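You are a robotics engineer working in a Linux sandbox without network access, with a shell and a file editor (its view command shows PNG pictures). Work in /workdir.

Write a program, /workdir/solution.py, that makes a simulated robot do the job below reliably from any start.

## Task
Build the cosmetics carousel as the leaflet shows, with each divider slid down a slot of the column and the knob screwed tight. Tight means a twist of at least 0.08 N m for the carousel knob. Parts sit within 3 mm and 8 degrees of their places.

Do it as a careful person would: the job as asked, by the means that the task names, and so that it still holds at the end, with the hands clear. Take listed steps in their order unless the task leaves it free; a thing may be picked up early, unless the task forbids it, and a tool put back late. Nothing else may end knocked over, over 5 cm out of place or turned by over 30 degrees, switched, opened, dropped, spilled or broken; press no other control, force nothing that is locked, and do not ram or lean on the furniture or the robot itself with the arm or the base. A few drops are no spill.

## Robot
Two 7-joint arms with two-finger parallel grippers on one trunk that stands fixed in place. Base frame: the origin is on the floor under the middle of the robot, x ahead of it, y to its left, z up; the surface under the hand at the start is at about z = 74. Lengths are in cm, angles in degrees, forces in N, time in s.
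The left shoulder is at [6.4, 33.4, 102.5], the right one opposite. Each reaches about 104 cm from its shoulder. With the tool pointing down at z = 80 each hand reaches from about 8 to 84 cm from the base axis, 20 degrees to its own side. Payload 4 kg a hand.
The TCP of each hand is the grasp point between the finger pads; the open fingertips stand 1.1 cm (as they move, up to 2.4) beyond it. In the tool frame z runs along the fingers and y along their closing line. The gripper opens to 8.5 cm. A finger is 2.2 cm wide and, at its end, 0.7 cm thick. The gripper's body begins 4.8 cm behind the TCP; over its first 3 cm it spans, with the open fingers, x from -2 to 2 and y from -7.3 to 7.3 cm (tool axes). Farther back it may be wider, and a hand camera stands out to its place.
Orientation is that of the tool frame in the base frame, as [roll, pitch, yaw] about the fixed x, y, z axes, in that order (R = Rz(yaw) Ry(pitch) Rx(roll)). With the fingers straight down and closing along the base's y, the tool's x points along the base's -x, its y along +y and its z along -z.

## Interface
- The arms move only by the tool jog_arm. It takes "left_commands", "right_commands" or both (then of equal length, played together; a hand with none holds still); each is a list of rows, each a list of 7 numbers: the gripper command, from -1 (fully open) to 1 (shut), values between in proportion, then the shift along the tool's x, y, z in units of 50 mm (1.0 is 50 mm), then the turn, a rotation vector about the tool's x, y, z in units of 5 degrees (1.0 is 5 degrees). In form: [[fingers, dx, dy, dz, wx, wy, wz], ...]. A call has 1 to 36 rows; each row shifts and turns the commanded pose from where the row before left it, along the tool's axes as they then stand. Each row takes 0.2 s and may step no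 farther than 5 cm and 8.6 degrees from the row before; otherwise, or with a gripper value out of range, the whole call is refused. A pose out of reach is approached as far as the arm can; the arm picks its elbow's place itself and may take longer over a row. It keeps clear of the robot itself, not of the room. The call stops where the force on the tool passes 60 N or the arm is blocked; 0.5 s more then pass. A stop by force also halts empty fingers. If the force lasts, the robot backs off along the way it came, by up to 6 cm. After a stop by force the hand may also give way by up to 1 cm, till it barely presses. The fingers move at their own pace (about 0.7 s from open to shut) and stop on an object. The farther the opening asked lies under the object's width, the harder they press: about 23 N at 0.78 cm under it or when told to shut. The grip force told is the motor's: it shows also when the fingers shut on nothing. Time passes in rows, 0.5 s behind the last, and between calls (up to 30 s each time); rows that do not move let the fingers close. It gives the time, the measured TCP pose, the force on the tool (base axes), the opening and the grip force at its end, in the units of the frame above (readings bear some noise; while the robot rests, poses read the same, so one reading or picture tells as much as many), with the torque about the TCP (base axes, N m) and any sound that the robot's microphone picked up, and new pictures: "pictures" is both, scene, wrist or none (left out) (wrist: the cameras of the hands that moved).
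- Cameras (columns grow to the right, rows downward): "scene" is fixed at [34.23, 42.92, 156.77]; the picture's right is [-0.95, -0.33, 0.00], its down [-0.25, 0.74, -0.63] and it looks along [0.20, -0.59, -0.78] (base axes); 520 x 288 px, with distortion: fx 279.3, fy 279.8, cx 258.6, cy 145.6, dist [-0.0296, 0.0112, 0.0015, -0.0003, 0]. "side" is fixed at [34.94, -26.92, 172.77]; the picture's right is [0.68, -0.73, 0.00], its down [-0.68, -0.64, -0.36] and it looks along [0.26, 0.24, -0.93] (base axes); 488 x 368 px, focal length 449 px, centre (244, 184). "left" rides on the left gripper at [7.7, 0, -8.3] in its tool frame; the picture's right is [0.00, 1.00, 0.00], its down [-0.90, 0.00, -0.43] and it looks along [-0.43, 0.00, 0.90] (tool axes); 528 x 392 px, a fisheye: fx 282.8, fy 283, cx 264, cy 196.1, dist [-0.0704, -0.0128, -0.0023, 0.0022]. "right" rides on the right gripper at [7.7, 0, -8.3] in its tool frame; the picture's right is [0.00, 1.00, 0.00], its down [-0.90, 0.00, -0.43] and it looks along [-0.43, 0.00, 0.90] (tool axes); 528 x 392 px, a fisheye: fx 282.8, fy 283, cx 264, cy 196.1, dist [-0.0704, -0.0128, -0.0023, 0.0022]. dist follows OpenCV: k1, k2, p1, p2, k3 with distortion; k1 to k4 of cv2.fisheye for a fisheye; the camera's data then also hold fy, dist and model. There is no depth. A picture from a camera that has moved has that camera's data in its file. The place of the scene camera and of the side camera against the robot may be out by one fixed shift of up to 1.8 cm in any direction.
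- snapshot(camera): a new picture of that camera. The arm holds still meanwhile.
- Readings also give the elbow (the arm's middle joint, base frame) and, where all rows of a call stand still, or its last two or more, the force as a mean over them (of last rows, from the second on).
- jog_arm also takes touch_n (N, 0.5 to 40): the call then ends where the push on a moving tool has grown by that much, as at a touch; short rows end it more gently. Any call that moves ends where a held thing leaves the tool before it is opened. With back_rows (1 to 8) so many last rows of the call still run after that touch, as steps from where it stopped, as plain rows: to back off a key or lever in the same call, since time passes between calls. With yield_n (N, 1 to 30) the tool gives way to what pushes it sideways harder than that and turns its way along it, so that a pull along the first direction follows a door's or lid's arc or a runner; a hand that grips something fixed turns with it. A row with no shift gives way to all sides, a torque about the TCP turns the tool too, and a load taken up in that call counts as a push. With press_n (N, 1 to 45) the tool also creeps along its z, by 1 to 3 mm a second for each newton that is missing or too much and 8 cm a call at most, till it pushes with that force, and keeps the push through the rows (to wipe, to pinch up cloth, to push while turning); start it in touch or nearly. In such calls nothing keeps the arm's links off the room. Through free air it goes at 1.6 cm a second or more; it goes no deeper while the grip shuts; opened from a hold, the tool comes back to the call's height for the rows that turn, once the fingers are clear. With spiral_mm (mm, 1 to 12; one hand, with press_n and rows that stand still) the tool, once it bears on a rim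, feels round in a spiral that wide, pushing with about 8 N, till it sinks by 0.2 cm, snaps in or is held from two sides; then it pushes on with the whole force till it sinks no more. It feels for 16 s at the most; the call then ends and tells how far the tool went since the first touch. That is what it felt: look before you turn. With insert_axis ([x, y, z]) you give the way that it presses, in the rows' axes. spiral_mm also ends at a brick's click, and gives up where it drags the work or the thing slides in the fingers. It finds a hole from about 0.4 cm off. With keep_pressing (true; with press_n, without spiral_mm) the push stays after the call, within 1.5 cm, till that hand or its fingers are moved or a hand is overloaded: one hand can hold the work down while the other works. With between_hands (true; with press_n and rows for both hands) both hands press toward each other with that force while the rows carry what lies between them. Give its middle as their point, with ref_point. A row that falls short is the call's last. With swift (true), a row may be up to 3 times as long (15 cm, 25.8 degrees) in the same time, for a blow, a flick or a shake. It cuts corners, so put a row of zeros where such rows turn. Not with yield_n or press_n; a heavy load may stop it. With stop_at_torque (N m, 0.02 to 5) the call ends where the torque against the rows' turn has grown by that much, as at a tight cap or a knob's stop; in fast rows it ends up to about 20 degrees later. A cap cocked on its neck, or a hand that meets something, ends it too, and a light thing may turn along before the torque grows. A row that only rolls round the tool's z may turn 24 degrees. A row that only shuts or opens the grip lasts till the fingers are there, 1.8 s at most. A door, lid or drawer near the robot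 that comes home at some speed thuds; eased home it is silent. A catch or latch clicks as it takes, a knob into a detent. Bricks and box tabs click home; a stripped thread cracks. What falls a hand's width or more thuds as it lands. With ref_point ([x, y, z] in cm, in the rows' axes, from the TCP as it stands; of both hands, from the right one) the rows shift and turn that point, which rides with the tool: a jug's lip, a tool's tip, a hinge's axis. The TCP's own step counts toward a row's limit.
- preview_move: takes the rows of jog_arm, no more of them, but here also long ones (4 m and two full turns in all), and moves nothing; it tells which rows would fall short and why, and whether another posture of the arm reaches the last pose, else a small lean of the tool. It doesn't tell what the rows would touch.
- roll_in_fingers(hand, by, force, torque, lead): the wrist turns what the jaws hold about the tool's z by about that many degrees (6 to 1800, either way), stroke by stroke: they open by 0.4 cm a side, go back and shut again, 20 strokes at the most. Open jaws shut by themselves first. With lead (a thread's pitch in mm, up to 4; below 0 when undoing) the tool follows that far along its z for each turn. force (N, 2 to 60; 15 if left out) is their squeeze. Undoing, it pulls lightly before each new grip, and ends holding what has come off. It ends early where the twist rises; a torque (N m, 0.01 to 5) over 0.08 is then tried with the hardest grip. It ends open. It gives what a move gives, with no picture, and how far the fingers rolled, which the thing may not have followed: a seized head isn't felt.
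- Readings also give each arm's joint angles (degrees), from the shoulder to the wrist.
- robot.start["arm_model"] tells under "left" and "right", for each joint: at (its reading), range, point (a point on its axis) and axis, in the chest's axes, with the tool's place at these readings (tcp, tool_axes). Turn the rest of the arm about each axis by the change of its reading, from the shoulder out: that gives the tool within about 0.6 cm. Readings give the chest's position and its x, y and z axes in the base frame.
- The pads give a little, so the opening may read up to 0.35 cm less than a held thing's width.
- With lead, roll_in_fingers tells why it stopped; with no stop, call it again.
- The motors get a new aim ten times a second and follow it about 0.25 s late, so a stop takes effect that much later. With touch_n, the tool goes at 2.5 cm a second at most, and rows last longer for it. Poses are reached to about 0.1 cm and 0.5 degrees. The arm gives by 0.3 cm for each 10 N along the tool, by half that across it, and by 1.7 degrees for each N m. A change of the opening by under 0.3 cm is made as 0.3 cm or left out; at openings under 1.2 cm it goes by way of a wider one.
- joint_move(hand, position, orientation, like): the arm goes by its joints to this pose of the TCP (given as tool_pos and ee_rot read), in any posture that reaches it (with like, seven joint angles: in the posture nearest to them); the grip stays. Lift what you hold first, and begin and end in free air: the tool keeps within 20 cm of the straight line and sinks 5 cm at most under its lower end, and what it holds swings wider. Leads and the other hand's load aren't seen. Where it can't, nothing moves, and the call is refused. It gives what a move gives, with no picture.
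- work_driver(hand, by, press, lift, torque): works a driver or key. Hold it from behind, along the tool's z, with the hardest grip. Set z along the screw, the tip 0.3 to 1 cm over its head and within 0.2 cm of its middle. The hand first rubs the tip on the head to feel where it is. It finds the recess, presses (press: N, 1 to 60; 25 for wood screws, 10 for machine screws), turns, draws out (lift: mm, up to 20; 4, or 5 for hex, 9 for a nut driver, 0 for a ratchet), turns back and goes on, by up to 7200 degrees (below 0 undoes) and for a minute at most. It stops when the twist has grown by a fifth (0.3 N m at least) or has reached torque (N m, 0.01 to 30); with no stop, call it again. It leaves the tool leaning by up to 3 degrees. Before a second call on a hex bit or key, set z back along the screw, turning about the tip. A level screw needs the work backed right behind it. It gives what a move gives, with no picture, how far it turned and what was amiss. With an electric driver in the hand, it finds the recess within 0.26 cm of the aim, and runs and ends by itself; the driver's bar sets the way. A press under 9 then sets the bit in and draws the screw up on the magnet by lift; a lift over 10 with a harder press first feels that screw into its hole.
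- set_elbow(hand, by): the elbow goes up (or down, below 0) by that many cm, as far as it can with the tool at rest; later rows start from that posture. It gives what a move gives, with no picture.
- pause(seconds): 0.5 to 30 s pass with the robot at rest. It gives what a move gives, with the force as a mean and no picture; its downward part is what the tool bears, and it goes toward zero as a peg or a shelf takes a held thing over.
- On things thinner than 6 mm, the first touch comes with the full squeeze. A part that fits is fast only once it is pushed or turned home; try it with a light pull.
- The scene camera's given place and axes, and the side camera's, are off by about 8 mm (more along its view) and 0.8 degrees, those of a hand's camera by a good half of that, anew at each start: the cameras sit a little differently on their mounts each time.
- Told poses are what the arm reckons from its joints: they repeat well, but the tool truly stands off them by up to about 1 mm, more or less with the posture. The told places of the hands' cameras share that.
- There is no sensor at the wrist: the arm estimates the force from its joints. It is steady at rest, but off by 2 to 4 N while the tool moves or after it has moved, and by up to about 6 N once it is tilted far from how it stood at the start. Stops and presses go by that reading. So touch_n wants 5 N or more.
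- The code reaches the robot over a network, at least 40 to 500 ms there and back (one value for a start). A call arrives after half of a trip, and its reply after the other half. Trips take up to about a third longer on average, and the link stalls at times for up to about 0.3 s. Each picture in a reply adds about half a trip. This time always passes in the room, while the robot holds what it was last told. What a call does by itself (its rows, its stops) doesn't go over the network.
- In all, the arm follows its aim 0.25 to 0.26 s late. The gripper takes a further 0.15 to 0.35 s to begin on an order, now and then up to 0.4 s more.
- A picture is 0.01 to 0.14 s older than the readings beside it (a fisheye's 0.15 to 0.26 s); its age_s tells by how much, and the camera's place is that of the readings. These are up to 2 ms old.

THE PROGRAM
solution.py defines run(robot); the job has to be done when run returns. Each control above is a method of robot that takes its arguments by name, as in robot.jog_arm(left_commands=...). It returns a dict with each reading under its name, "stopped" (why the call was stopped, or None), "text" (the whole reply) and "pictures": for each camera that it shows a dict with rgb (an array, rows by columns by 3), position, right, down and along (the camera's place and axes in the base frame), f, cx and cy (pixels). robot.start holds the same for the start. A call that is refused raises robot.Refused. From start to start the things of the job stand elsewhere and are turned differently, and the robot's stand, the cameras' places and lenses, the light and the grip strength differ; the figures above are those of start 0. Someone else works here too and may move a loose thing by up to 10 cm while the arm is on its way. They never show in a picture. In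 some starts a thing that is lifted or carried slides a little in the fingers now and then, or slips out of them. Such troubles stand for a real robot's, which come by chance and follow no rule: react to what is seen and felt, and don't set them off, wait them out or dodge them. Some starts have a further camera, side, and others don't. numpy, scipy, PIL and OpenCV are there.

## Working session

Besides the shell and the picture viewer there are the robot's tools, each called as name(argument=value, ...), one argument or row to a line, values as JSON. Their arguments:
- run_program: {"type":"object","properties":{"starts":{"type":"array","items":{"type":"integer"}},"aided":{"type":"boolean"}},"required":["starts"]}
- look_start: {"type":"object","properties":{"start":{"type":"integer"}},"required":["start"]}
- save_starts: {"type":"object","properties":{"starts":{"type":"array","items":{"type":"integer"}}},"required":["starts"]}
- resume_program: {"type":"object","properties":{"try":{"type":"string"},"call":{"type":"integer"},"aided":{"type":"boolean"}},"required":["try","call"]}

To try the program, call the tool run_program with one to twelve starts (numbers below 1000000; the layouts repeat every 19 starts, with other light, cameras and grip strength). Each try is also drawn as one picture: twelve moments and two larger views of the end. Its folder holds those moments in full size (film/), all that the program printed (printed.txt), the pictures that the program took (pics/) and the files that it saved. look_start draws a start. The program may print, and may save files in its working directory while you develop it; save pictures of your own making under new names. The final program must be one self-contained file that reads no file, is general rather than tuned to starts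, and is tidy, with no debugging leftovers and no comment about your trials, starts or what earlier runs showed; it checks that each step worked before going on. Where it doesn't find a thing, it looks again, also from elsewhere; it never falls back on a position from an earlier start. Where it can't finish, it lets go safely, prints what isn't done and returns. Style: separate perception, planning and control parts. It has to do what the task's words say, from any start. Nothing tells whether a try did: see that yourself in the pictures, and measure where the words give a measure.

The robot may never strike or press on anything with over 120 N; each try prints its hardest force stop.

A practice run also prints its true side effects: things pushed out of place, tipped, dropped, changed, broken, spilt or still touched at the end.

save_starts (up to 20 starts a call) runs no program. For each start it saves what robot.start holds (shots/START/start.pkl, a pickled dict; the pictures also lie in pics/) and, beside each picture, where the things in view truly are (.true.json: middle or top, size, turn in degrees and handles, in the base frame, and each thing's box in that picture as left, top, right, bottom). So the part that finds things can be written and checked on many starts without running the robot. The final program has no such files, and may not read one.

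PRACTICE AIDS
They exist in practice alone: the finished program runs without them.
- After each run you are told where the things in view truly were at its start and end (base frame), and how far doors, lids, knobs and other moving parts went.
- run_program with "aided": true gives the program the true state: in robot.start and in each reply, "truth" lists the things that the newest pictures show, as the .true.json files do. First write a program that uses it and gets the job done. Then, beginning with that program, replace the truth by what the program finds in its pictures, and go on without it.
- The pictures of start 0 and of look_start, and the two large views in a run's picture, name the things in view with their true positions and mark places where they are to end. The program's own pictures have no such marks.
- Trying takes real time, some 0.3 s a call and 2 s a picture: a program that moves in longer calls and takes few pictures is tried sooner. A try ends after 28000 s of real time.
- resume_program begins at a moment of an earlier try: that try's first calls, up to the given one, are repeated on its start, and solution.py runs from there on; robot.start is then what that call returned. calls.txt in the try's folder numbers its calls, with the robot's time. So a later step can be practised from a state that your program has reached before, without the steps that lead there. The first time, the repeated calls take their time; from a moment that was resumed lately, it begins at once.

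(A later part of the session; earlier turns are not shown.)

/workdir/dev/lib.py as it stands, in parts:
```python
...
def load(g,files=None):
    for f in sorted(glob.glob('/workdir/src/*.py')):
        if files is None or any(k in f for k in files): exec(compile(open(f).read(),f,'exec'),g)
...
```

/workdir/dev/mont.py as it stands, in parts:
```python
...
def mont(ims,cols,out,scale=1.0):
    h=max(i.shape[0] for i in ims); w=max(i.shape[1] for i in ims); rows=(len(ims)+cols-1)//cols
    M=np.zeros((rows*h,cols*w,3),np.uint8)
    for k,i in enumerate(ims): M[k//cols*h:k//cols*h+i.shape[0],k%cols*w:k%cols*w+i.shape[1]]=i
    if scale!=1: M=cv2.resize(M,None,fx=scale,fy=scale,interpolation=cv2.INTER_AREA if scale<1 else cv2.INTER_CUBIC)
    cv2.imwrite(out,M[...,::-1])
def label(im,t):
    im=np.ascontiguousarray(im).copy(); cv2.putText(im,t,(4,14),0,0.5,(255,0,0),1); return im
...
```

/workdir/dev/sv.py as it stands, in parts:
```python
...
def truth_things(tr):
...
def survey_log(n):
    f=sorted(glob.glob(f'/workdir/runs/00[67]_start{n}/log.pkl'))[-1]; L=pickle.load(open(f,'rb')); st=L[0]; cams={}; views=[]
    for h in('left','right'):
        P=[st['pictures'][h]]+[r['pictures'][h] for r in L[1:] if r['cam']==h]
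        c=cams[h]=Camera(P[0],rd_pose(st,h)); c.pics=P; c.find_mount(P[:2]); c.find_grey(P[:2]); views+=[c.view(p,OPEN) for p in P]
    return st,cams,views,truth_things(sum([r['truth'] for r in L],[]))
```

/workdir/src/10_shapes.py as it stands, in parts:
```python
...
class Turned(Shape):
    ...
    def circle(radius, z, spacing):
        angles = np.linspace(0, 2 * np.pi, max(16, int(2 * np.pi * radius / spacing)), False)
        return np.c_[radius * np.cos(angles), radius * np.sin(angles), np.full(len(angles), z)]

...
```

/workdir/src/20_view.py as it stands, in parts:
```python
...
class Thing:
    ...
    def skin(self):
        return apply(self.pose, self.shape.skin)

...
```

```bash
cd /workdir && cat src/24_search.py src/30_reach.py src/40_control.py
```

```text
# ==================================================================================================
# Perception: finding things
# ==================================================================================================

# The ways in which each shape may rest: a tilt about its x, and the headings to try with it.
RESTS = {
    FOOT: [(0, [0])],
    BEARING: [(0, [0])],
    WASHER: [(0, [0])],
    LARGE_DISH: [(0, [0]), (180, [0])],
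    SMALL_DISH: [(0, [0]), (180, [0])],
    COLUMN: [(0, range(0, 90, 15)), (90, range(0, 180, 15))]
    + [(tilt, range(0, 360, 20)) for tilt in (25, 45, 65)],
    DIVIDER: [(0, range(0, 360, 15)), (90, range(0, 360, 15))],
    KNOB: [(0, [0]), (180, [0]), (73, range(0, 360, 30)), (90, range(15, 360, 30))],
    BOARD: [(0, range(-24, 25, 4))],
    LEAFLET: [(90, range(-24, 25, 4))],
}
JITTER = np.vstack([np.zeros(6), np.random.default_rng(1).normal(size=(160, 6))])


@functools.lru_cache(maxsize=None)
def halo(shape, gap):
    """Points that hover about the gap off a shape's surface."""
    cloud = np.random.default_rng(2).uniform(-1, 1, (30000, 3)) * (shape.half + 1.5 * gap)
    return cloud[np.abs(shape.distance(cloud) - gap) < 0.35 * gap][:1000]


class Volume:
    """A block of space in cells, and where each of the views shows them."""

    def __init__(self, views, low, high, cell):
        self.views, self.low, self.cell = views, np.asarray(low, float), cell
        axes = [np.arange(a, b, cell) for a, b in zip(low, high)]
        self.points = grid(*axes).reshape(*map(len, axes), 3)
        self.pixels = [view.project(self.points).astype(np.float32) for view in views]

    def tally(self, colour, explained=()):
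        """For each cell: how many views show it in the colour, and how many show it at all."""
        coloured, shown = 0, 0
        for view, pixels in zip(self.views, self.pixels):
            mask = view.clear().copy()
            for thing in explained:
                cv2.fillConvexPoly(mask, cv2.convexHull(view.project(thing.skin()).astype(np.int32)), 0)
            both = lookup(np.dstack([mask * view.likeness(colour), mask]), pixels)
            coloured, shown = coloured + both[..., 0], shown + both[..., 1]
        return coloured, shown

    def match(self, share, offsets):
        """The mean share at offsets (level ones, and heights), for each place of the floor plan."""
        cells = np.round((offsets - [0, 0, self.low[2]]) / self.cell).astype(int)
        cells = cells[(cells[:, 2] >= 0) & (cells[:, 2] < share.shape[0])]
        total = np.zeros(share.shape[1:], np.float32)
        for x, y, z in cells:
            to, of = (tuple(slice(max(s * d, 0), max(n + min(s * d, 0), 0)) for d, n in zip((x, y), total.shape))
                      for s in (-1, 1))
            total[to] += share[z][of]
        return total / max(len(cells), 1)

    def guesses(self, shape, levels, others, count):
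        """The likeliest poses of a shape by colour alone, resting on one of the levels."""
        coloured, shown = self.tally(shape.colour, [o for o in others if o.shape.colour == shape.colour])
        share = coloured / (shown + 1.0)
        for other in others:
            if other.shape is LEAFLET:
                share[other.distance(self.points) < 0] = 0
        share = np.ascontiguousarray(share.transpose(2, 0, 1))
        found = []
        for tilt, headings in RESTS[shape]:
            for angle, level in itertools.product(headings, levels):
                rotation = spin(angle) @ turn([tilt, 0, 0])
                skin = shape.skin @ rotation.T
                lift = (level - skin[:, 2].min()) * UP
                outer = halo(shape, 1.6) @ rotation.T
                outer = outer[outer[:, 2] < skin[:, 2].max()]
                top = self.points[0, 0, -1, 2]
                inner, outer = (thinned(p[(p[:, 2] < top) & (p[:, 2] >= level)], 120)
                                for p in (skin + lift, outer + lift))
                score = self.match(share, inner) - (1.2 if shape.radius < 15 else 0.6) * self.match(share, outer)
                peaks = np.argwhere((score == ndimage.maximum_filter(score, 5)) & (score > 0.3 * score.max()))
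                found += [(score[i, j], tilt, pose(self.points[i, j, 0] * [1, 1, 0] + lift, rotation))
                          for i, j in peaks if score[i, j] > 0.03]
        found.sort(key=lambda guess: -guess[0])
        kept = []
        for score, tilt, place in found:
            same = [p for t, p in kept if t == tilt]
            alike = [p for p in same if level_gap(p, place) < 2.5]
            if score > 0.4 * found[0][0] and len(same) < count and len(alike) < 3 and all(
                    np.linalg.norm(turn_vector(p[:3, :3].T @ place[:3, :3])) > 22 for p in alike):
                kept.append((tilt, place))
        return [place for _, place in kept]


def best_views(thing, views, others, count):
    """Those of the views that show a thing best."""
    points = thinned(thing.skin(), 60)
    worth = [lookup(view.clear(), view.project(points)).mean() ** 2 * view.scale(thing.position)
             * (1 - any(other.hides(thing.position[None], view.eye)[0] for other in others) * 0.7)
             for view in views]
    return [views[i] for i in np.argsort(worth)[::-1][:count] if worth[i] > 0.3 * max(worth)]


def scan(thing, views, doubt, others=()):
    """Moves a thing to the pose near by whose edges the views bear out best, from coarse to fine.
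    Returns it with the mean evidence of its edges."""
    edges = [(view, np.hstack(thing.visible_edges(view, others, 260))) for view in views]
    place, way = thing.pose, max(doubt[:3])
    for size in (1.0, 0.6, 0.35, 0.2):
        steps = JITTER * doubt * size
        places = np.tile(place, (len(steps), 1, 1))
        places[:, :3, 3] += steps[:, :3]
        places[:, :3, :3] = Rotation.from_rotvec(steps[:, 3:], degrees=True).as_matrix() @ place[:3, :3]
        score = np.zeros(len(steps))
        for view, marks in edges:
            blur = 2 ** int(np.clip(np.round(np.log2(0.45 * size * way * view.scale(thing.position))), 0, 3))
            if len(marks):
                tangents = marks[:, 3:] @ places[:, :3, :3].transpose(0, 2, 1)
                score += view.evidence(apply(places, marks[:, :3]), tangents, blur).sum(1)
        place = places[score.argmax()]
    return thing.moved(place), score.max() / (sum(len(marks) for _, marks in edges) + 100)


def tint(thing, views, others=()):
    """How much better a thing's colour fills its outline than the surroundings, up to 1."""
    inside, outside = [[0.0]], [[0.0]]
    for view in views:
        likeness = view.likeness(thing.shape.colour)
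        points = thinned(thing.skin(), 200)
        inside.append(lookup(likeness, view.project(points[thing.in_sight(view, points, others)])))
        points = apply(thing.pose, halo(thing.shape, 0.5)[:300])
        pixels = view.project(points)
        beside = ~thing.hides(points + 2 * thing.shape.radius * unit(points - view.eye), view.eye, -0.2)
        outside.append(lookup(likeness, pixels[beside & (lookup(view.clear(), pixels) > 0.5)]))
    return float(np.hstack(inside).mean() - 0.6 * np.hstack(outside).mean())


def rest_doubt(thing):
    """How far a guess by colour may be off."""
    slanted = 10 < angle_between(thing.axis, UP) < 80
    tilt = 9 if slanted else 4 if thing.shape in (LARGE_DISH, SMALL_DISH, KNOB) else 1
    twist = 2 if thing.shape in (BOARD, LEAFLET) else 12 if thing.shape is KNOB else 7
    return np.array([0.6, 0.6, 0.45, tilt, tilt, twist])


def identify(name, shape, places, views, others):
    """Fits a shape from each of the guessed places; returns the best thing and its score."""
    rough = []
    for place in places:
        thing = Thing(name, shape, place)
        near = [other for other in others if other.distance(thing.position) < 12]
        chosen = best_views(thing, views, near, 4)
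        rough.append((*scan(thing, chosen[:3], rest_doubt(thing), near), thing, chosen, near))
    best, best_score = None, 0.0
    for thing, _, guess, chosen, near in sorted(rough, key=lambda entry: -entry[1])[:5]:
        thing, support = fit(thing, chosen, rest_doubt(guess), near, prior=guess.pose)
        score = support * np.sqrt(max(tint(thing, chosen, near), 0))
        if score > best_score and all(o.distance(thing.skin()).min() > -0.9 for o in near):
            best, best_score = thing, score
    return best, best_score


# ==================================================================================================
# Planning
# ==================================================================================================


class Reach:
    """What one arm can do, reckoned with its elbow up."""

    def __init__(self, side, start):
        joints = np.array(start["arm_model"][side]["point"], float)
        chest = pose(start["chest position"], np.array(start["chest axes"], float).T)
        self.shoulder = apply(chest, joints[1])
        self.upper, self.fore = (np.linalg.norm(joints[i + 2] - joints[i]) for i in (1, 3))

    def to_wrist(self, tool):
        return tool[..., :3, 3] - TOOL_LENGTH * tool[..., :3, 2] - self.shoulder

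    def azimuth(self, tool):
        return bearing_of(self.to_wrist(tool))

    def posture(self, tool):
        """For tool poses: the reach that is left, and the wrist's bend and twist in degrees."""
        way = self.to_wrist(tool)
        length = np.linalg.norm(way, axis=-1)
        cosine = (self.fore ** 2 + length ** 2 - self.upper ** 2) / (2 * self.fore * length)
        slope = np.arcsin(way[..., 2] / length) - np.arccos(np.clip(cosine, -1, 1))
        forearm = unit(way * [1, 1, 0]) * np.cos(slope)[..., None] + UP * np.sin(slope)[..., None]
        x, y, z = (np.sum(forearm * tool[..., :3, axis], -1) for axis in range(3))
        return self.upper + self.fore - length, np.degrees(np.arccos(z)), np.degrees(np.arctan2(y, x))

    def strain(self, tool):
        """A cost for tool poses that grows toward the arm's limits and is infinite beyond them."""
        spare, bend, twist = self.posture(tool)
        cost = (np.maximum(5 - spare, 0) ** 2 / 4 + np.maximum(bend - 90, 0) ** 2 / 100
                + np.maximum(30 - bend, 0) ** 2 / 100 + (twist / 130) ** 4)
        within = (spare > 1.0) & (spare < 45) & (bend < 110) & (np.abs(twist) < 158)
        return np.where(within, cost, np.inf)

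    def sweep(self, start, azimuth, waypoints, step, turn_step=8.0):
        """The tool poses, one for each row, that lead through the waypoints, easing at each. The
        hand turns the way that keeps its twist in range; azimuth is that of the start, unwrapped."""
        poses, place, angles = [], start[:3, 3], np.r_[azimuth, facing_angles(start[:3, :3])[1:]]
        for waypoint in waypoints:
            goal = facing_angles(waypoint[:3, :3])
            near = angles[0] if abs(wrap(goal[0] - angles[0])) < 12 else self.azimuth(waypoint)
            goal[0] = near + wrap(goal[0] - near)
            shift, change = waypoint[:3, 3] - place, goal - angles
            rows = max(np.linalg.norm(shift) / step, (np.hypot(*change[:2]) + abs(change[2])) / turn_step)
            shares = np.ones(int(rows) + (2 if rows > 1 else 1))
            shares[[0, -1]] = 0.5
            for share in np.cumsum(shares) / shares.sum():
                poses.append(pose(place + share * shift, facing(*(angles + share * change))))
            place, angles = waypoint[:3, 3], goal
        return poses


# ==================================================================================================
# Control
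# ==================================================================================================


class Trouble(Exception):
    """A step didn't go as planned; it may be tried again."""


class Link:
    """The robot, and its latest readings."""

    def __init__(self, robot):
        self.robot, self.readings = robot, robot.start

    def call(self, control, **arguments):
        """Runs a control and returns why it was stopped, or None."""
        try:
            self.readings = getattr(self.robot, control)(**arguments)
        except self.robot.Refused as refusal:
            raise Trouble(f"{control} was refused: {refusal}") from refusal
        return self.readings["stopped"]

    def jog(self, rows, **options):
        """Plays the rows of one or both hands, given by side, in calls of the allowed length."""
        count = max(map(len, rows.values()))
        rows = {side: some + [some[-1][:1] + [0.0] * 6] * (count - len(some)) for side, some in rows.items()}
        for first in range(0, count, 36):
            commands = {f"{side}_commands": some[first:first + 36] for side, some in rows.items()}
            stopped = self.call("jog_arm", **commands, **options)
            if stopped:
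                return stopped
        return None


class Arm:
    """One arm with its gripper and its camera."""

    def __init__(self, link, side):
        self.link, self.side = link, side
        self.reach = Reach(side, link.readings)
        self.opening = OPEN
        self.camera = Camera(link.readings["pictures"][side], self.pose)

    def reading(self, name):
        return self.link.readings[f"{self.side}_{name}"]

    @property
    def pose(self):
        rotation = Rotation.from_euler("xyz", self.reading("ee_rot"), degrees=True)
        return pose(self.reading("tool_pos"), rotation.as_matrix())

    @property
    def width(self):
        return float(np.clip(self.reading("grip_width"), 0, OPEN))

    @property
    def azimuth(self):
        """The hand's azimuth, unwrapped by the last joint's angle."""
        twist = self.reading("joint angles")[6] * (-1 if self.side == "left" else 1)
        rough = self.reach.azimuth(self.pose) + twist
        return rough + wrap(facing_angles(self.pose[:3, :3])[0] - rough)

    def sweep(self, waypoints, step=4.5, turn_step=8.0):
        return self.reach.sweep(self.pose, self.azimuth, waypoints, step, turn_step)

    def rows(self, poses):
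        fingers, rows = 1 - 2 * self.opening / OPEN, []
        for before, after in zip([self.pose, *poses], poses):
            step = inverse(before) @ after
            rows.append([float(v) for v in (fingers, *step[:3, 3] / 5, *turn_vector(step[:3, :3]) / 5)])
        return rows

    def move(self, *waypoints, step=4.5, **options):
        return self.link.jog({self.side: self.rows(self.sweep(waypoints, step))}, **options)

    def look(self):
        picture = self.link.robot.snapshot(camera=self.side)["pictures"][self.side]
        return self.camera.view(picture, self.width)
```

```bash
cd /workdir && cat dev/lib.py dev/sv.py dev/t3.py dev/p2.sh dev/t4.py dev/r1.py dev/base2.py dev/e3.py dev/mont.py; ls runs | head -80; ls shots | head -50
```

```text
import sys,pickle,glob,json,time,numpy as np,cv2
sys.path.insert(0,'/workdir/dev')
from mont import mont,label
np.set_printoptions(precision=3,suppress=True,linewidth=200)
def load(g,files=None):
    for f in sorted(glob.glob('/workdir/src/*.py')):
        if files is None or any(k in f for k in files): exec(compile(open(f).read(),f,'exec'),g)
def crop(im,cx,cy,r,size=480):
    s=size/(2*r); M=np.array([[s,0,size/2-s*cx],[0,s,size/2-s*cy]]); return cv2.warpAffine(im,M,(size,size),flags=cv2.INTER_CUBIC),M
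def show(view,pts,size=460,r=None,c=None,gamma=1.0,txt='',pts2=None):
    uv=view.project(pts) if len(pts) else np.zeros((0,2))
    if c is None: c=(uv.min(0)+uv.max(0))/2 if len(uv) else view.size/2
    if r is None: r=(uv.max(0)-uv.min(0)).max()/2*1.15+6 if len(uv) else 260
    im,M=crop((255*(view.rgb/255.)**gamma).astype(np.uint8),c[0],c[1],r,size)
    for P,col in ((uv,(0,255,0)),(view.project(pts2) if pts2 is not None and len(pts2) else [],(0,80,255))):
        for p in P: q=M@np.r_[p,1]; cv2.circle(im,(int(q[0]*16),int(q[1]*16)),16,col,-1,cv2.LINE_AA,4)
    return label(im,txt)
# recorded surveys
from lib import *
import os
load(globals(),['00_','10_','12_','20_','22_','24_','26_','28_','30_','32_','34_'])
sys.path.insert(0,'/workdir'); from tools_truth import truth
def rd_pose(r,h): return pose(r[h+'_tool_pos'],Rotation.from_euler('xyz',r[h+'_ee_rot'],degrees=True).as_matrix())
NAMES={'foot':FOOT,'bearing':BEARING,'large':LARGE_DISH,'column':COLUMN,'divider':DIVIDER,'small':SMALL_DISH,'washer':WASHER,'knob':KNOB,'board':BOARD,'leaflet':LEAFLET}
def truth_things(tr):
    out={}
    for t in tr:
        for k,sh in NAMES.items():
            if k in t['name']:
                c=np.array(t['centre'],float); R=spin(t['yaw']+{'divider':180,'board':90,'leaflet':90}.get(k,0))
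                if k=='leaflet': R=R@turn([90,0,0])
                elif not t.get('tilt'): c[2]=t['foot_top_z'][0]+sh.half[2]
                if k=='board': c[2]=74.45
                th=Thing(k,sh,pose(c,R)); th.tilt=t.get('tilt',0); out[k,tuple(c.round(0))]=th
    return list(out.values())
def survey_log(n):
    f=sorted(glob.glob(f'/workdir/runs/00[67]_start{n}/log.pkl'))[-1]; L=pickle.load(open(f,'rb')); st=L[0]; cams={}; views=[]
    for h in('left','right'):
        P=[st['pictures'][h]]+[r['pictures'][h] for r in L[1:] if r['cam']==h]
        c=cams[h]=Camera(P[0],rd_pose(st,h)); c.pics=P; c.find_mount(P[:2]); c.find_grey(P[:2]); views+=[c.view(p,OPEN) for p in P]
    return st,cams,views,truth_things(sum([r['truth'] for r in L],[]))
from sv import *
def err(t,T):
    c=[x for x in T if x.shape is t.shape]
    if not c: return '?'
    x=min(c,key=lambda x:np.linalg.norm(x.position-t.position)); d=t.position-x.position
    tl=angle_between(t.axis,UP); tl=min(tl,180-tl) if t.shape is COLUMN else tl
    y=0 if t.shape.round or x.tilt else wrap(bearing_of(t.pose[:3,0])-bearing_of(x.pose[:3,0]),90 if t.shape is COLUMN else 360)
    if t.shape is LEAFLET: tl-=90
    bad=np.linalg.norm(d)>(1.2 if t.shape is LEAFLET else .6) or abs(tl-x.tilt)>6 or abs(y)>6
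    return ('!!' if bad else '')+f'{np.linalg.norm(d):.2f}'+(f' t{tl:.0f}/{x.tilt} y{y:.0f}' if bad or x.tilt else '')
for n in eval(sys.argv[1]):
    st,cams,views,T=survey_log(n); t0=time.time(); out=[]
    V=Volume(views,(28,-66,74.4),(112,66,76),0.75); known=[]
    for name in ('board','leaflet','foot','large','small','divider','divider','divider','divider','bearing','column','knob','washer'):
        sh=NAMES[name]; G=V.guesses(sh,[74 if name in('board','leaflet') else 74.6],known,24 if name=='column' else 8)
        t,sc=identify(name,sh,G,views,known)
        if t: known.append(t)
        if name=='leaflet': b=known[0].position; V=Volume(views,(b[0]-36,b[1]-54,74.4),(b[0]+30,b[1]+54,84),0.75)
        tp=[x for x in T if x.shape is sh]; rank=[i for i,g in enumerate(G) if any(level_gap(g,x.pose)<2 for x in tp)]
        if not t or '!!' in err(t,T) or sc<.3 or name in 'column board': out.append(f"{name[:3]} {rank[0] if rank else '-'} {sc:.2f} {err(t,T) if t else '!!none'}")
    print(n,round(time.time()-t0),' | '.join(out),flush=True)
(python3 $1 "range(19,29)" $2 > /tmp/a1 2>&1 & python3 $1 "range(29,38)" $2 > /tmp/a2 2>&1; wait); cat /tmp/a1 /tmp/a2
from sv import *
def old_views(run,h):
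    s=int(run.split('start')[1]); st=pickle.load(open(f'shots/{s}/start.pkl','rb')); L=[r for r in pickle.load(open(f'runs/{run}/log.pkl','rb'))]
    c=Camera(st['pictures'][h],rd_pose(st,h)); P=[st['pictures'][h]]+[r['pictures'][h] for r in L if r['cam']==h and r.get('state',{}).get(h+'_grip_width',8.5)>8.4][:3]
    c.find_mount(P); c.find_grey(P[:1]); V={}
    for i,r in enumerate(L):
        if r['cam']==h: v=V[i]=c.view(r['pictures'][h],float(np.clip(r.get('state',{}).get(h+'_grip_width',8.5),0,8.5))); v.T=truth_things(r['truth']); v.tag=r['tag']; v.cam=c; v.pic=r['pictures'][h]
    return V
if __name__=='__main__':
  ims=[]
  for n,i in((29,3),(34,7)):
    st,cams,views,T=survey_log(n); t=[x for x in T if x.name=='leaflet'][0]; v=views[i]; ims.append(show(v,apply(t.pose,t.visible_edges(v)[0]),520,r=170,c=(300,100)))
  for run,h,idx in(('003_start13','right',(3,4,5)),('003_start14','right',(3,4,5)),('005_start7','right',(0,))):
    V=old_views(run,h); k=[x for v in V.values() for x in v.T if x.name=='knob'][0]; vs=[V[i] for i in idx]
    Vol=Volume(vs,k.position-[4,4,1],k.position+[4,4,3],.4); G=Vol.guesses(KNOB,[74],[],3)
    for g in G:
        t,sc=identify('k',KNOB,[g],vs,[]); print(run,round(sc,2),t and (round(angle_between(t.axis,UP)),t.position-k.position))
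    t,sc=identify('k',KNOB,G,vs,[])
    for v in vs: ims.append(show(v,apply(t.pose,t.visible_edges(v)[0]),520,r=2.3*v.scale(t.position),gamma=.7))
  mont(ims,3,'v/a.png',.9)
PIXEL_CENTRE=0.0;IMAGE_CIRCLE=272;EDGE_SCALE=6.0;PIXEL_NOISE=1.0
import pickle
def run(robot):
    link=Link(robot); arms=[Arm(link,s) for s in('left','right')]; log=[dict(robot.start)]; out=open('out.txt','w')
    b=np.array([t for t in robot.start['truth'] if 'foot' in t['name']][0]['centre'])+[2.5,0,0]
    for x,ym,dy,z,az,lean in ((42,0,22,101,0,20),(b[0]-3,b[1],29,100,0,22),(b[0],b[1],12,102,0,28)):
        T={a.side:pose([x,ym+s*dy,z],facing(az,lean)) for a,s in zip(arms,(1,-1))}
        st=link.jog({a.side:a.rows(a.sweep([T[a.side]])) for a in arms})
        for a in arms:
            print(link.readings['t'],st,a.side,(a.pose[:3,3]-T[a.side][:3,3]).round(2),np.round(a.reach.posture(a.pose),1),a.reading('joint angles'),file=out,flush=True)
            r=dict(robot.snapshot(camera=a.side)); r['cam']=a.side; r['tag']='survey'; r['state']={k:v for k,v in link.readings.items() if k!='pictures'}; log.append(r)
    pickle.dump(log,open('log.pkl','wb'))
import numpy as np, pickle, time, cv2
from scipy.spatial.transform import Rotation as Rot
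def pose(p,R):
    T=np.eye(4);T[:3,:3]=R;T[:3,3]=p;return T
def rd_pose(r,h): return pose(r[h+'_tool_pos'],Rot.from_euler('xyz',r[h+'_ee_rot'],degrees=True).as_matrix())
FL=np.diag([1.,-1,-1])
def facing(az,lean=0,roll=0): return Rot.from_euler('ZYX',[az,-lean,roll],degrees=True).as_matrix()@FL
def wrap(a): return (a+180)%360-180
LOG=open('out.txt','w')
def P(*a): print(*a,file=LOG,flush=True)
class B:
    def __init__(s,robot):
        s.robot=robot; s.r=robot.start; s.g={'left':-1.,'right':-1.}; s.log=[]; s.t0=time.time()
        s.cmd={h:rd_pose(s.r,h) for h in s.g}
    def T(s,h): return rd_pose(s.r,h)
    def jog(s,h,rows,**k):
        for i in range(0,len(rows),36):
            s.r=s.robot.jog_arm(**{h+'_commands':[[float(x) for x in r] for r in rows[i:i+36]]},**k)
            if s.r['stopped']: P('STOP',s.r['stopped']);break
        return s.r
    def move(s,h,*Ts,step=4.8,ang=8.0,**k):
        T=s.T(h); sh=np.array([6,33 if h=='left' else -33]); arm=lambda T:np.degrees(np.arctan2(*((T[:3,3]-31*T[:3,2])[:2]-sh)[::-1]))
        eul=lambda T:Rot.from_matrix(T[:3,:3]@FL).as_euler('ZYX',degrees=True)
        e=eul(T); g=arm(T)-(1 if h=='left' else -1)*s.r[h+'_joint angles'][6]; e[0]=g+wrap(e[0]-g); rows=[]; p=T[:3,3]
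        for Tn in Ts:
            en=eul(Tn); en[0]=e[0]+wrap(en[0]-e[0]) if abs(wrap(en[0]-e[0]))<15 else arm(Tn)+wrap(en[0]-arm(Tn))
            n=max(1,int(np.ceil(max(np.linalg.norm(Tn[:3,3]-p)/step,np.linalg.norm(en-e)/ang))))
            for i in range(1,n+1):
                N=pose(p+(Tn[:3,3]-p)*i/n,Rot.from_euler('ZYX',e+(en-e)*i/n,degrees=True).as_matrix()@FL); D=np.linalg.inv(T)@N
                rows.append([s.g[h],*(D[:3,3]/5),*(Rot.from_matrix(D[:3,:3]).as_rotvec(degrees=True)/5)]); T=N
            e=en;p=Tn[:3,3]
        s.jog(h,rows,**k); T=s.T(h)
        P('%.1f'%s.r['t'],h[0],len(rows),Ts[-1][:3,3].round(2),'err',(T[:3,3]-Ts[-1][:3,3]).round(2),Rot.from_matrix(T[:3,:3]@Ts[-1][:3,:3].T).as_rotvec(degrees=True).round(1),'F',s.r[h+'_force'],'w',s.r[h+'_grip_width'],np.round(s.r[h+'_joint angles']).astype(int))
        return s.r
    def setw(s,h,w): s.g[h]=float(np.clip(1-2*w/8.5,-1,1))
    def grip(s,h,w):
        s.setw(h,w); s.jog(h,[[s.g[h],0,0,0,0,0,0]]); P('%.1f'%s.r['t'],'grip',w,s.r[h+'_grip_width'],s.r[h+'_grip_force'],s.r[h+'_force'])
    def snap(s,h,tag=''):
        r=dict(s.robot.snapshot(camera=h)); r['tag']=tag; r['cam']=h; r['state']={k:v for k,v in s.r.items() if k!='pictures'}; s.log.append(r)
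        pickle.dump(s.log,open('log.pkl','wb')); P('snap',len(s.log)-1,tag,round(time.time()-s.t0)); return r
def things(r,name): return [t for t in r['truth'] if name in t['name']]
def up(T,d): T=T.copy();T[2,3]+=d;return T
def at(T,z): T=T.copy();T[2,3]=z;return T
def run(robot):
    b=B(robot); st=robot.start
    def c(n):
        t=things(st,n); return np.array(t[0]['centre']) if t else None
    foot=c('foot'); col=c('column'); kn=c('knob'); F=lambda z:np.array([foot[0],foot[1],z])
    def tell(n): P(n,[(t['centre'],t['yaw'],t['tilt']) for t in things(b.log[-1],n)])
    def job(h,name,Rg,g,p,w,R2,zbot,drop,close=0,wopen=None,side=0):
        # g: part centre in tool frame
        g=np.array(g,float); T=pose(p-Rg@g,Rg); b.setw(h,w)
        b.move(h,at(b.T(h),max(97,b.T(h)[2,3])),at(T,97),up(T,5)); b.snap(h,name+' pre')
        b.move(h,T,step=2); b.grip(h,close); b.snap(h,name+' grip')
        if 'div' in name: return T
        H=pose(F(89.5+zbot)-R2@g,R2)
        b.move(h,up(T,2),at(T,max(H[2,3],92)+1),step=3); b.move(h,up(H,0.5)); b.snap(h,name+' above'); b.move(h,H)
        b.move(h,up(H,-3),step=0.5,touch_n=7); b.snap(h,name+' in')
        if not b.r['stopped'] and drop>3: b.move(h,up(H,-drop),step=0.5,touch_n=7)
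        b.snap(h,name+' down'); return H
    def leave(h,w,name,back=False):
        b.grip(h,w); T=b.T(h)
        if back: T=T.copy(); T[:3,3]-=3*T[:3,2]
        b.move(h,T,at(T,96)); b.snap(h,name+' left'); tell(name)
    def column():
        y=things(st,'column')[0]['yaw']
        job('left','column',facing(wrap(y*4)/4,0),[0,0,4.5],col,6,facing(0,0),4.5,15); leave('left',5,'column')
        b.move('left',pose([45,30,100],facing(0)))
    def divider(i,az):
        d=np.array([t['centre'] for t in things(st,'divider')]); d=d[np.argsort(-d[:,1])][i]; h='right'
        T=job(h,'divider',facing(0),[-0.5,0,4.45],d,3,None,0,0)
        b.move(h,up(T,3),at(T,96),step=3); r=b.snap('side','s'); t=things(b.log[-1],'column') or things(b.log[-2],'column')
        ct=[t for L in b.log for t in things(L,'column')][-1]; P(ct); top=ct['foot_top_z'][1]; R=facing(az+wrap(ct['yaw']*4)/4)
        H=pose(np.array([*ct['centre'][:2],top+0.6+8.9])-R@np.array([0.95+2.9,0,0]),R)
        b.move(h,at(H,97),H); b.snap(h,'div above'); b.move(h,H)
        b.move(h,up(H,-2),step=0.4,touch_n=7); b.snap(h,'div in')
        if b.r['stopped']:
            b.jog(h,[[b.g[h],0,0,0,0,0,0]]*3,press_n=8,spiral_mm=3); P(b.r['text'][-400:])
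        b.move(h,up(b.T(h),-9),step=0.5,touch_n=7); b.snap(h,'div down'); leave(h,2,'divider')
    def washer():
        job('right','washer',facing(0),[0,0,1.75],c('washer'),4.5,facing(0),0.2,3); leave('right',3.6,'washer')
    def knob():
        h='right'; job(h,'knob',facing(0),[0,0,1.5],kn,5,facing(0),1.5,3)
        for i in range(3):
            b.r=robot.roll_in_fingers(hand=h,by=720,force=15,torque=0.15,lead=1.25); P({k:v for k,v in b.r.items() if k not in('text','truth') and not k.startswith('left')}); b.snap(h,'rolled'); tell('knob')
            if b.r['stopped']: break
        leave(h,6,'knob')
    key=tuple(np.round(kn[:2]).astype(int)) if kn is not None else None
    if key==(78,-27):
        column(); divider(0,0); divider(1,90)
    elif key==(53,-46):
        knob()
    elif key==(49,-4):
        column(); divider(0,-90)
    elif key==(54,-42):
        washer()
        job('right','small',facing(-90),[0,-5.0,1.85],c('small'),3,facing(-90),0.75,3); leave('right',2,'small')
    else:
        h='left'; b.move(h,pose([55,15,100],facing(0)))
        b.move('right',pose([52,-17,108],facing(90,62)))
        for az in (0,-90,-160):
            b.move(h,pose([52,12,100],facing(az))); b.snap('right','hand%d'%az)
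            if az==-90: b.grip(h,0); b.snap('right','shut'); b.setw(h,8.5)
import sys,pickle,numpy as np,cv2
def mont(ims,cols,out,scale=1.0):
    h=max(i.shape[0] for i in ims); w=max(i.shape[1] for i in ims); rows=(len(ims)+cols-1)//cols
    M=np.zeros((rows*h,cols*w,3),np.uint8)
    for k,i in enumerate(ims): M[k//cols*h:k//cols*h+i.shape[0],k%cols*w:k%cols*w+i.shape[1]]=i
    if scale!=1: M=cv2.resize(M,None,fx=scale,fy=scale,interpolation=cv2.INTER_AREA if scale<1 else cv2.INTER_CUBIC)
    cv2.imwrite(out,M[...,::-1])
def label(im,t):
    im=np.ascontiguousarray(im).copy(); cv2.putText(im,t,(4,14),0,0.5,(255,0,0),1); return im
if __name__=='__main__':
    L=pickle.load(open(sys.argv[1],'rb')); idx=eval(sys.argv[2]) if len(sys.argv)>2 else range(len(L))
    mont([label(L[i]['pictures'][L[i]['cam']]['rgb'],f"{i} {L[i]['tag']}") for i in idx],int(sys.argv[3]) if len(sys.argv)>3 else 3,'v/a.png',float(sys.argv[4]) if len(sys.argv)>4 else 1)
002_start1
003_start0
003_start10
003_start13
003_start14
004_start13
004_start15
004_start3
004_start4
004_start7
005_start13
005_start15
005_start3
005_start7
006_start19
006_start20
006_start21
006_start22
006_start23
006_start24
006_start25
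006_start26
006_start27
006_start28
006_start29
006_start30
007_start28
007_start31
007_start32
007_start33
007_start34
007_start35
007_start36
007_start37
0
1
10
11
12
13
14
15
16
17
18
2
3
4
5
6
7
8
9
```

View /workdir/start0/pics/000_scene.png

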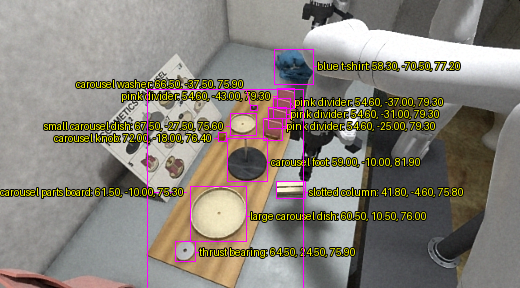

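```bash
cd /workdir && cat tools_truth.py && cat > dev/plan_view.py <<'E'
from sv import *
ims=[]
for n in range(19,38):
    f=sorted(glob.glob(f'/workdir/runs/00[67]_start{n}/log.pkl'))[-1]; L=pickle.load(open(f,'rb'))
    T=truth_things(sum([r['truth'] for r in L],[])); S=2.8
    im=np.full((int(85*S),int(150*S),3),235,np.uint8)
    px=lambda p:np.c_[(75-p[:,1])*S,(110-p[:,0])*S].astype(np.int32)
    col={'board':(220,180,120),'leaflet':(170,170,170),'foot':(30,30,30),'bearing':(90,90,160),'large':(200,200,90),'small':(200,200,90),'column':(0,160,0),'knob':(255,0,0),'washer':(0,0,0),'divider':(230,120,160)}
    for t in sorted(T,key=lambda t:t.name not in('board','leaflet')):
        cv2.fillConvexPoly(im,cv2.convexHull(px(t.skin())),col[t.name])
    for y in(33,-33): cv2.circle(im,tuple(px(np.array([[6.4,y]]))[0].tolist()),int(66*S),(0,120,255),1)
    ims.append(label(im,str(n-19)+' '+' '.join(f'{t.name[:3]}{t.tilt}' for t in T if t.tilt)))
mont(ims,4,'v/a.png')
E
python3 dev/plan_view.py
```

```text
import json,glob,pickle,sys
def truth(s):
    d={}
    for f in sorted(glob.glob(f'shots/{s}/pics/*.true.json')):
        for t in json.load(open(f))['things']:
            key=(t['name'],tuple(t.get('centre',t.get('top',[]))))
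            d[key]=t
    return list(d.values())
if __name__=='__main__':
  for s in range(19):
    st=pickle.load(open(f'shots/{s}/start.pkl','rb'))
    print('==',s,list(st['pictures']),st['left_tool_pos'],st['right_tool_pos'],st['chest position'], st['pictures']['scene']['position'])
    out=[]
    for t in sorted(truth(s),key=lambda t:t['name']):
        n=t['name'].replace('carousel ','')
        out.append(f"{n} {t.get('centre')} y{t.get('yaw')}"+(f" t{t['tilt']}" if t.get('tilt') else '')+(f" {t.get('size')}" if s in(1,) or 'board' in n else ''))
    print('; '.join(out))
```

View /workdir/v/a.png

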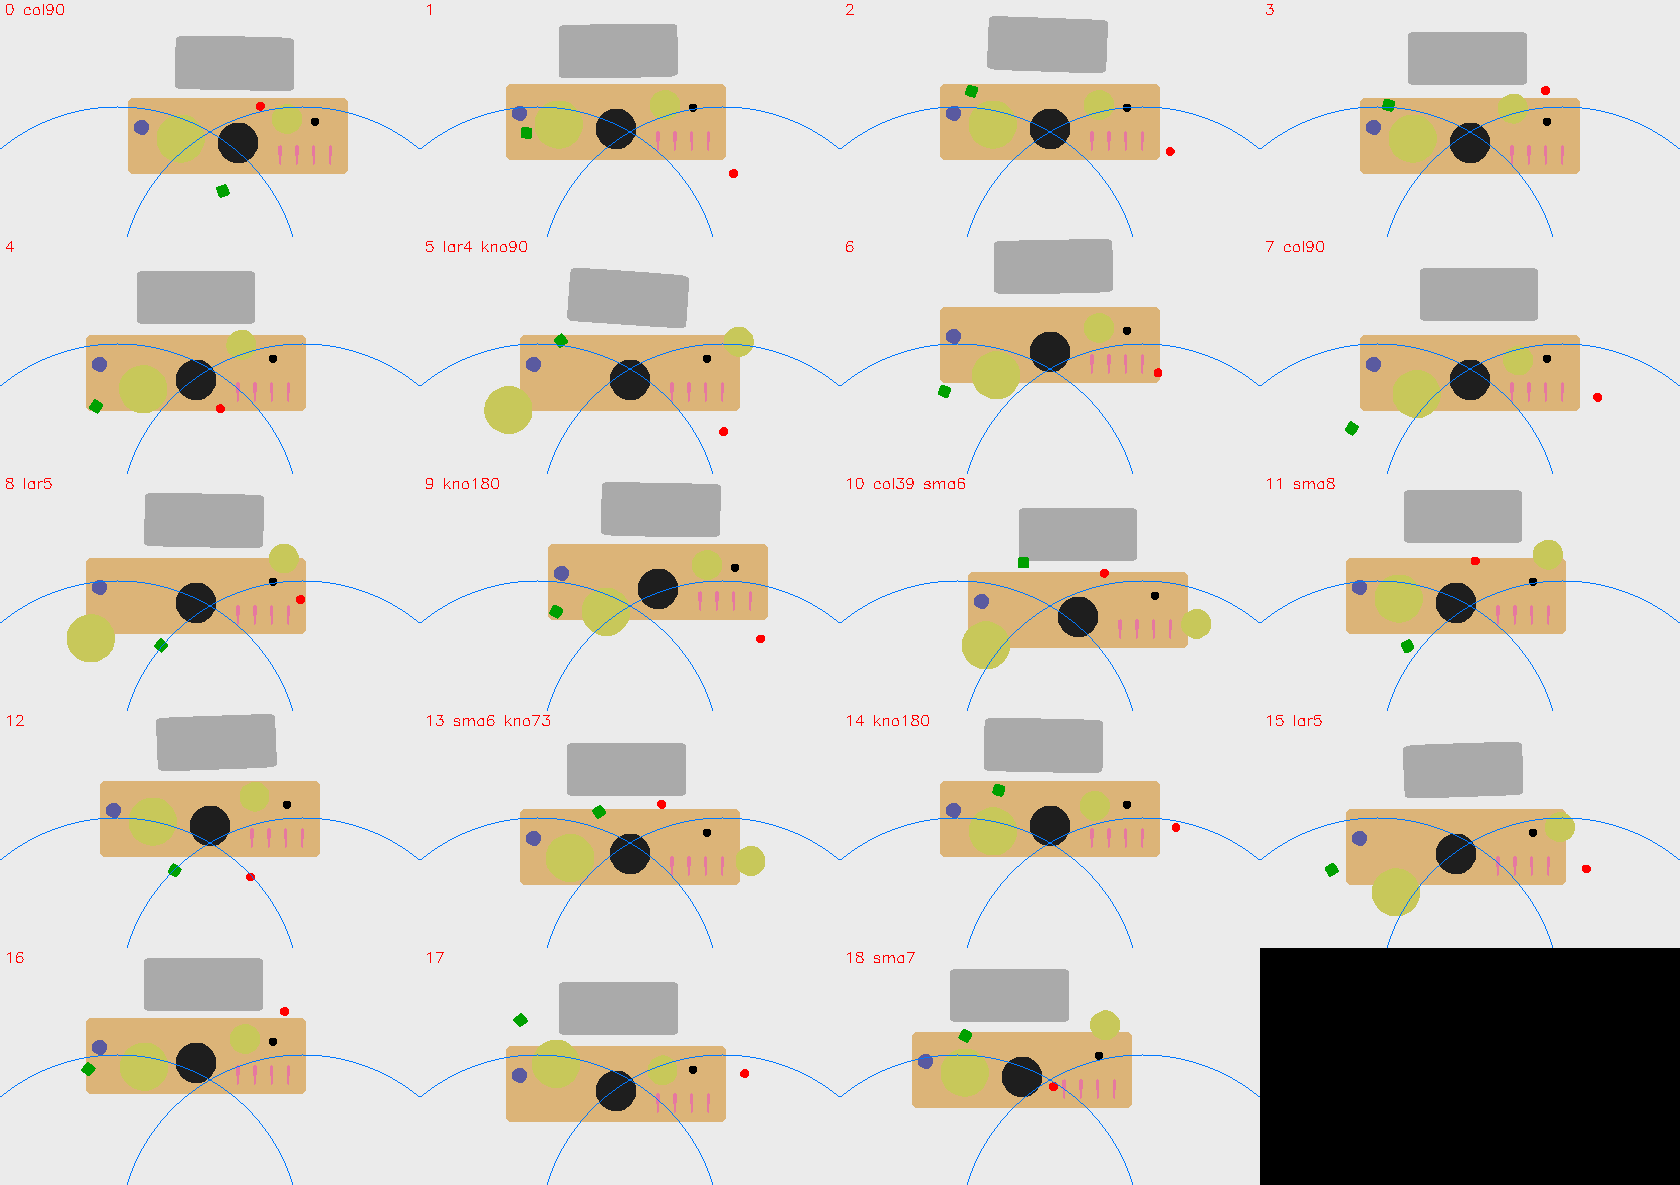

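```bash
cd /workdir && cat > dev/t5.py <<'E'
from sv import *
n=int(sys.argv[1]); st,cams,views,T=survey_log(n)
mont([label(v.rgb,str(i)) for i,v in enumerate(views)],4,'v/a.png',.85)
f=sorted(glob.glob(f'/workdir/runs/00[67]_start{n}/log.pkl'))[-1]; L=pickle.load(open(f,'rb'))
seen=set()
for r in L:
    for t in r['truth']:
        if t['name'] not in seen and not any(k in t['name'] for k in ('divider','dish','knob','washer','bearing')): seen.add(t['name']); print({k:v for k,v in t.items() if k!='box'})
E
python3 dev/t5.py 36
```

```text
{'name': 'slotted column', 'centre': [84.2, 39.1, 78.5], 'size': [3.6, 3.6, 9.0], 'yaw': -48.0, 'tilt': 0, 'foot_top_z': [74.0, 83.0]}
{'name': 'carousel foot', 'centre': [59.0, 5.0, 81.9], 'size': [14.0, 14.0, 14.0], 'yaw': 90.0, 'tilt': 0, 'foot_top_z': [74.9, 88.9]}
{'name': 'carousel parts board', 'centre': [61.5, 5.0, 75.3], 'size': [78.0, 27.0, 2.7], 'yaw': -90.0, 'tilt': 0, 'foot_top_z': [74.0, 76.7]}
{'name': 'carousel leaflet', 'centre': [88.5, 4.2, 87.3], 'size': [42.0, 19.3, 26.5], 'yaw': -90.0, 'tilt': 0, 'foot_top_z': [74.0, 100.5]}
{'name': 'blue t-shirt', 'centre': [58.3, -55.5, 77.2], 'corners': [[48.2, -50.5, 74.4], [63.1, -67.3, 74.8], [68.3, -59.0, 74.2], [51.3, -45.6, 74.4]], 'top_z': 85.1, 'own_corners': [[50.4, -56.0, 74.1], [57.6, -55.2, 74.1], [63.3, -65.4, 74.1], [52.8, -47.9, 74.1]], 'lies_open': 0.21, 'neck': [66.7, -57.8, 74.5]}
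```

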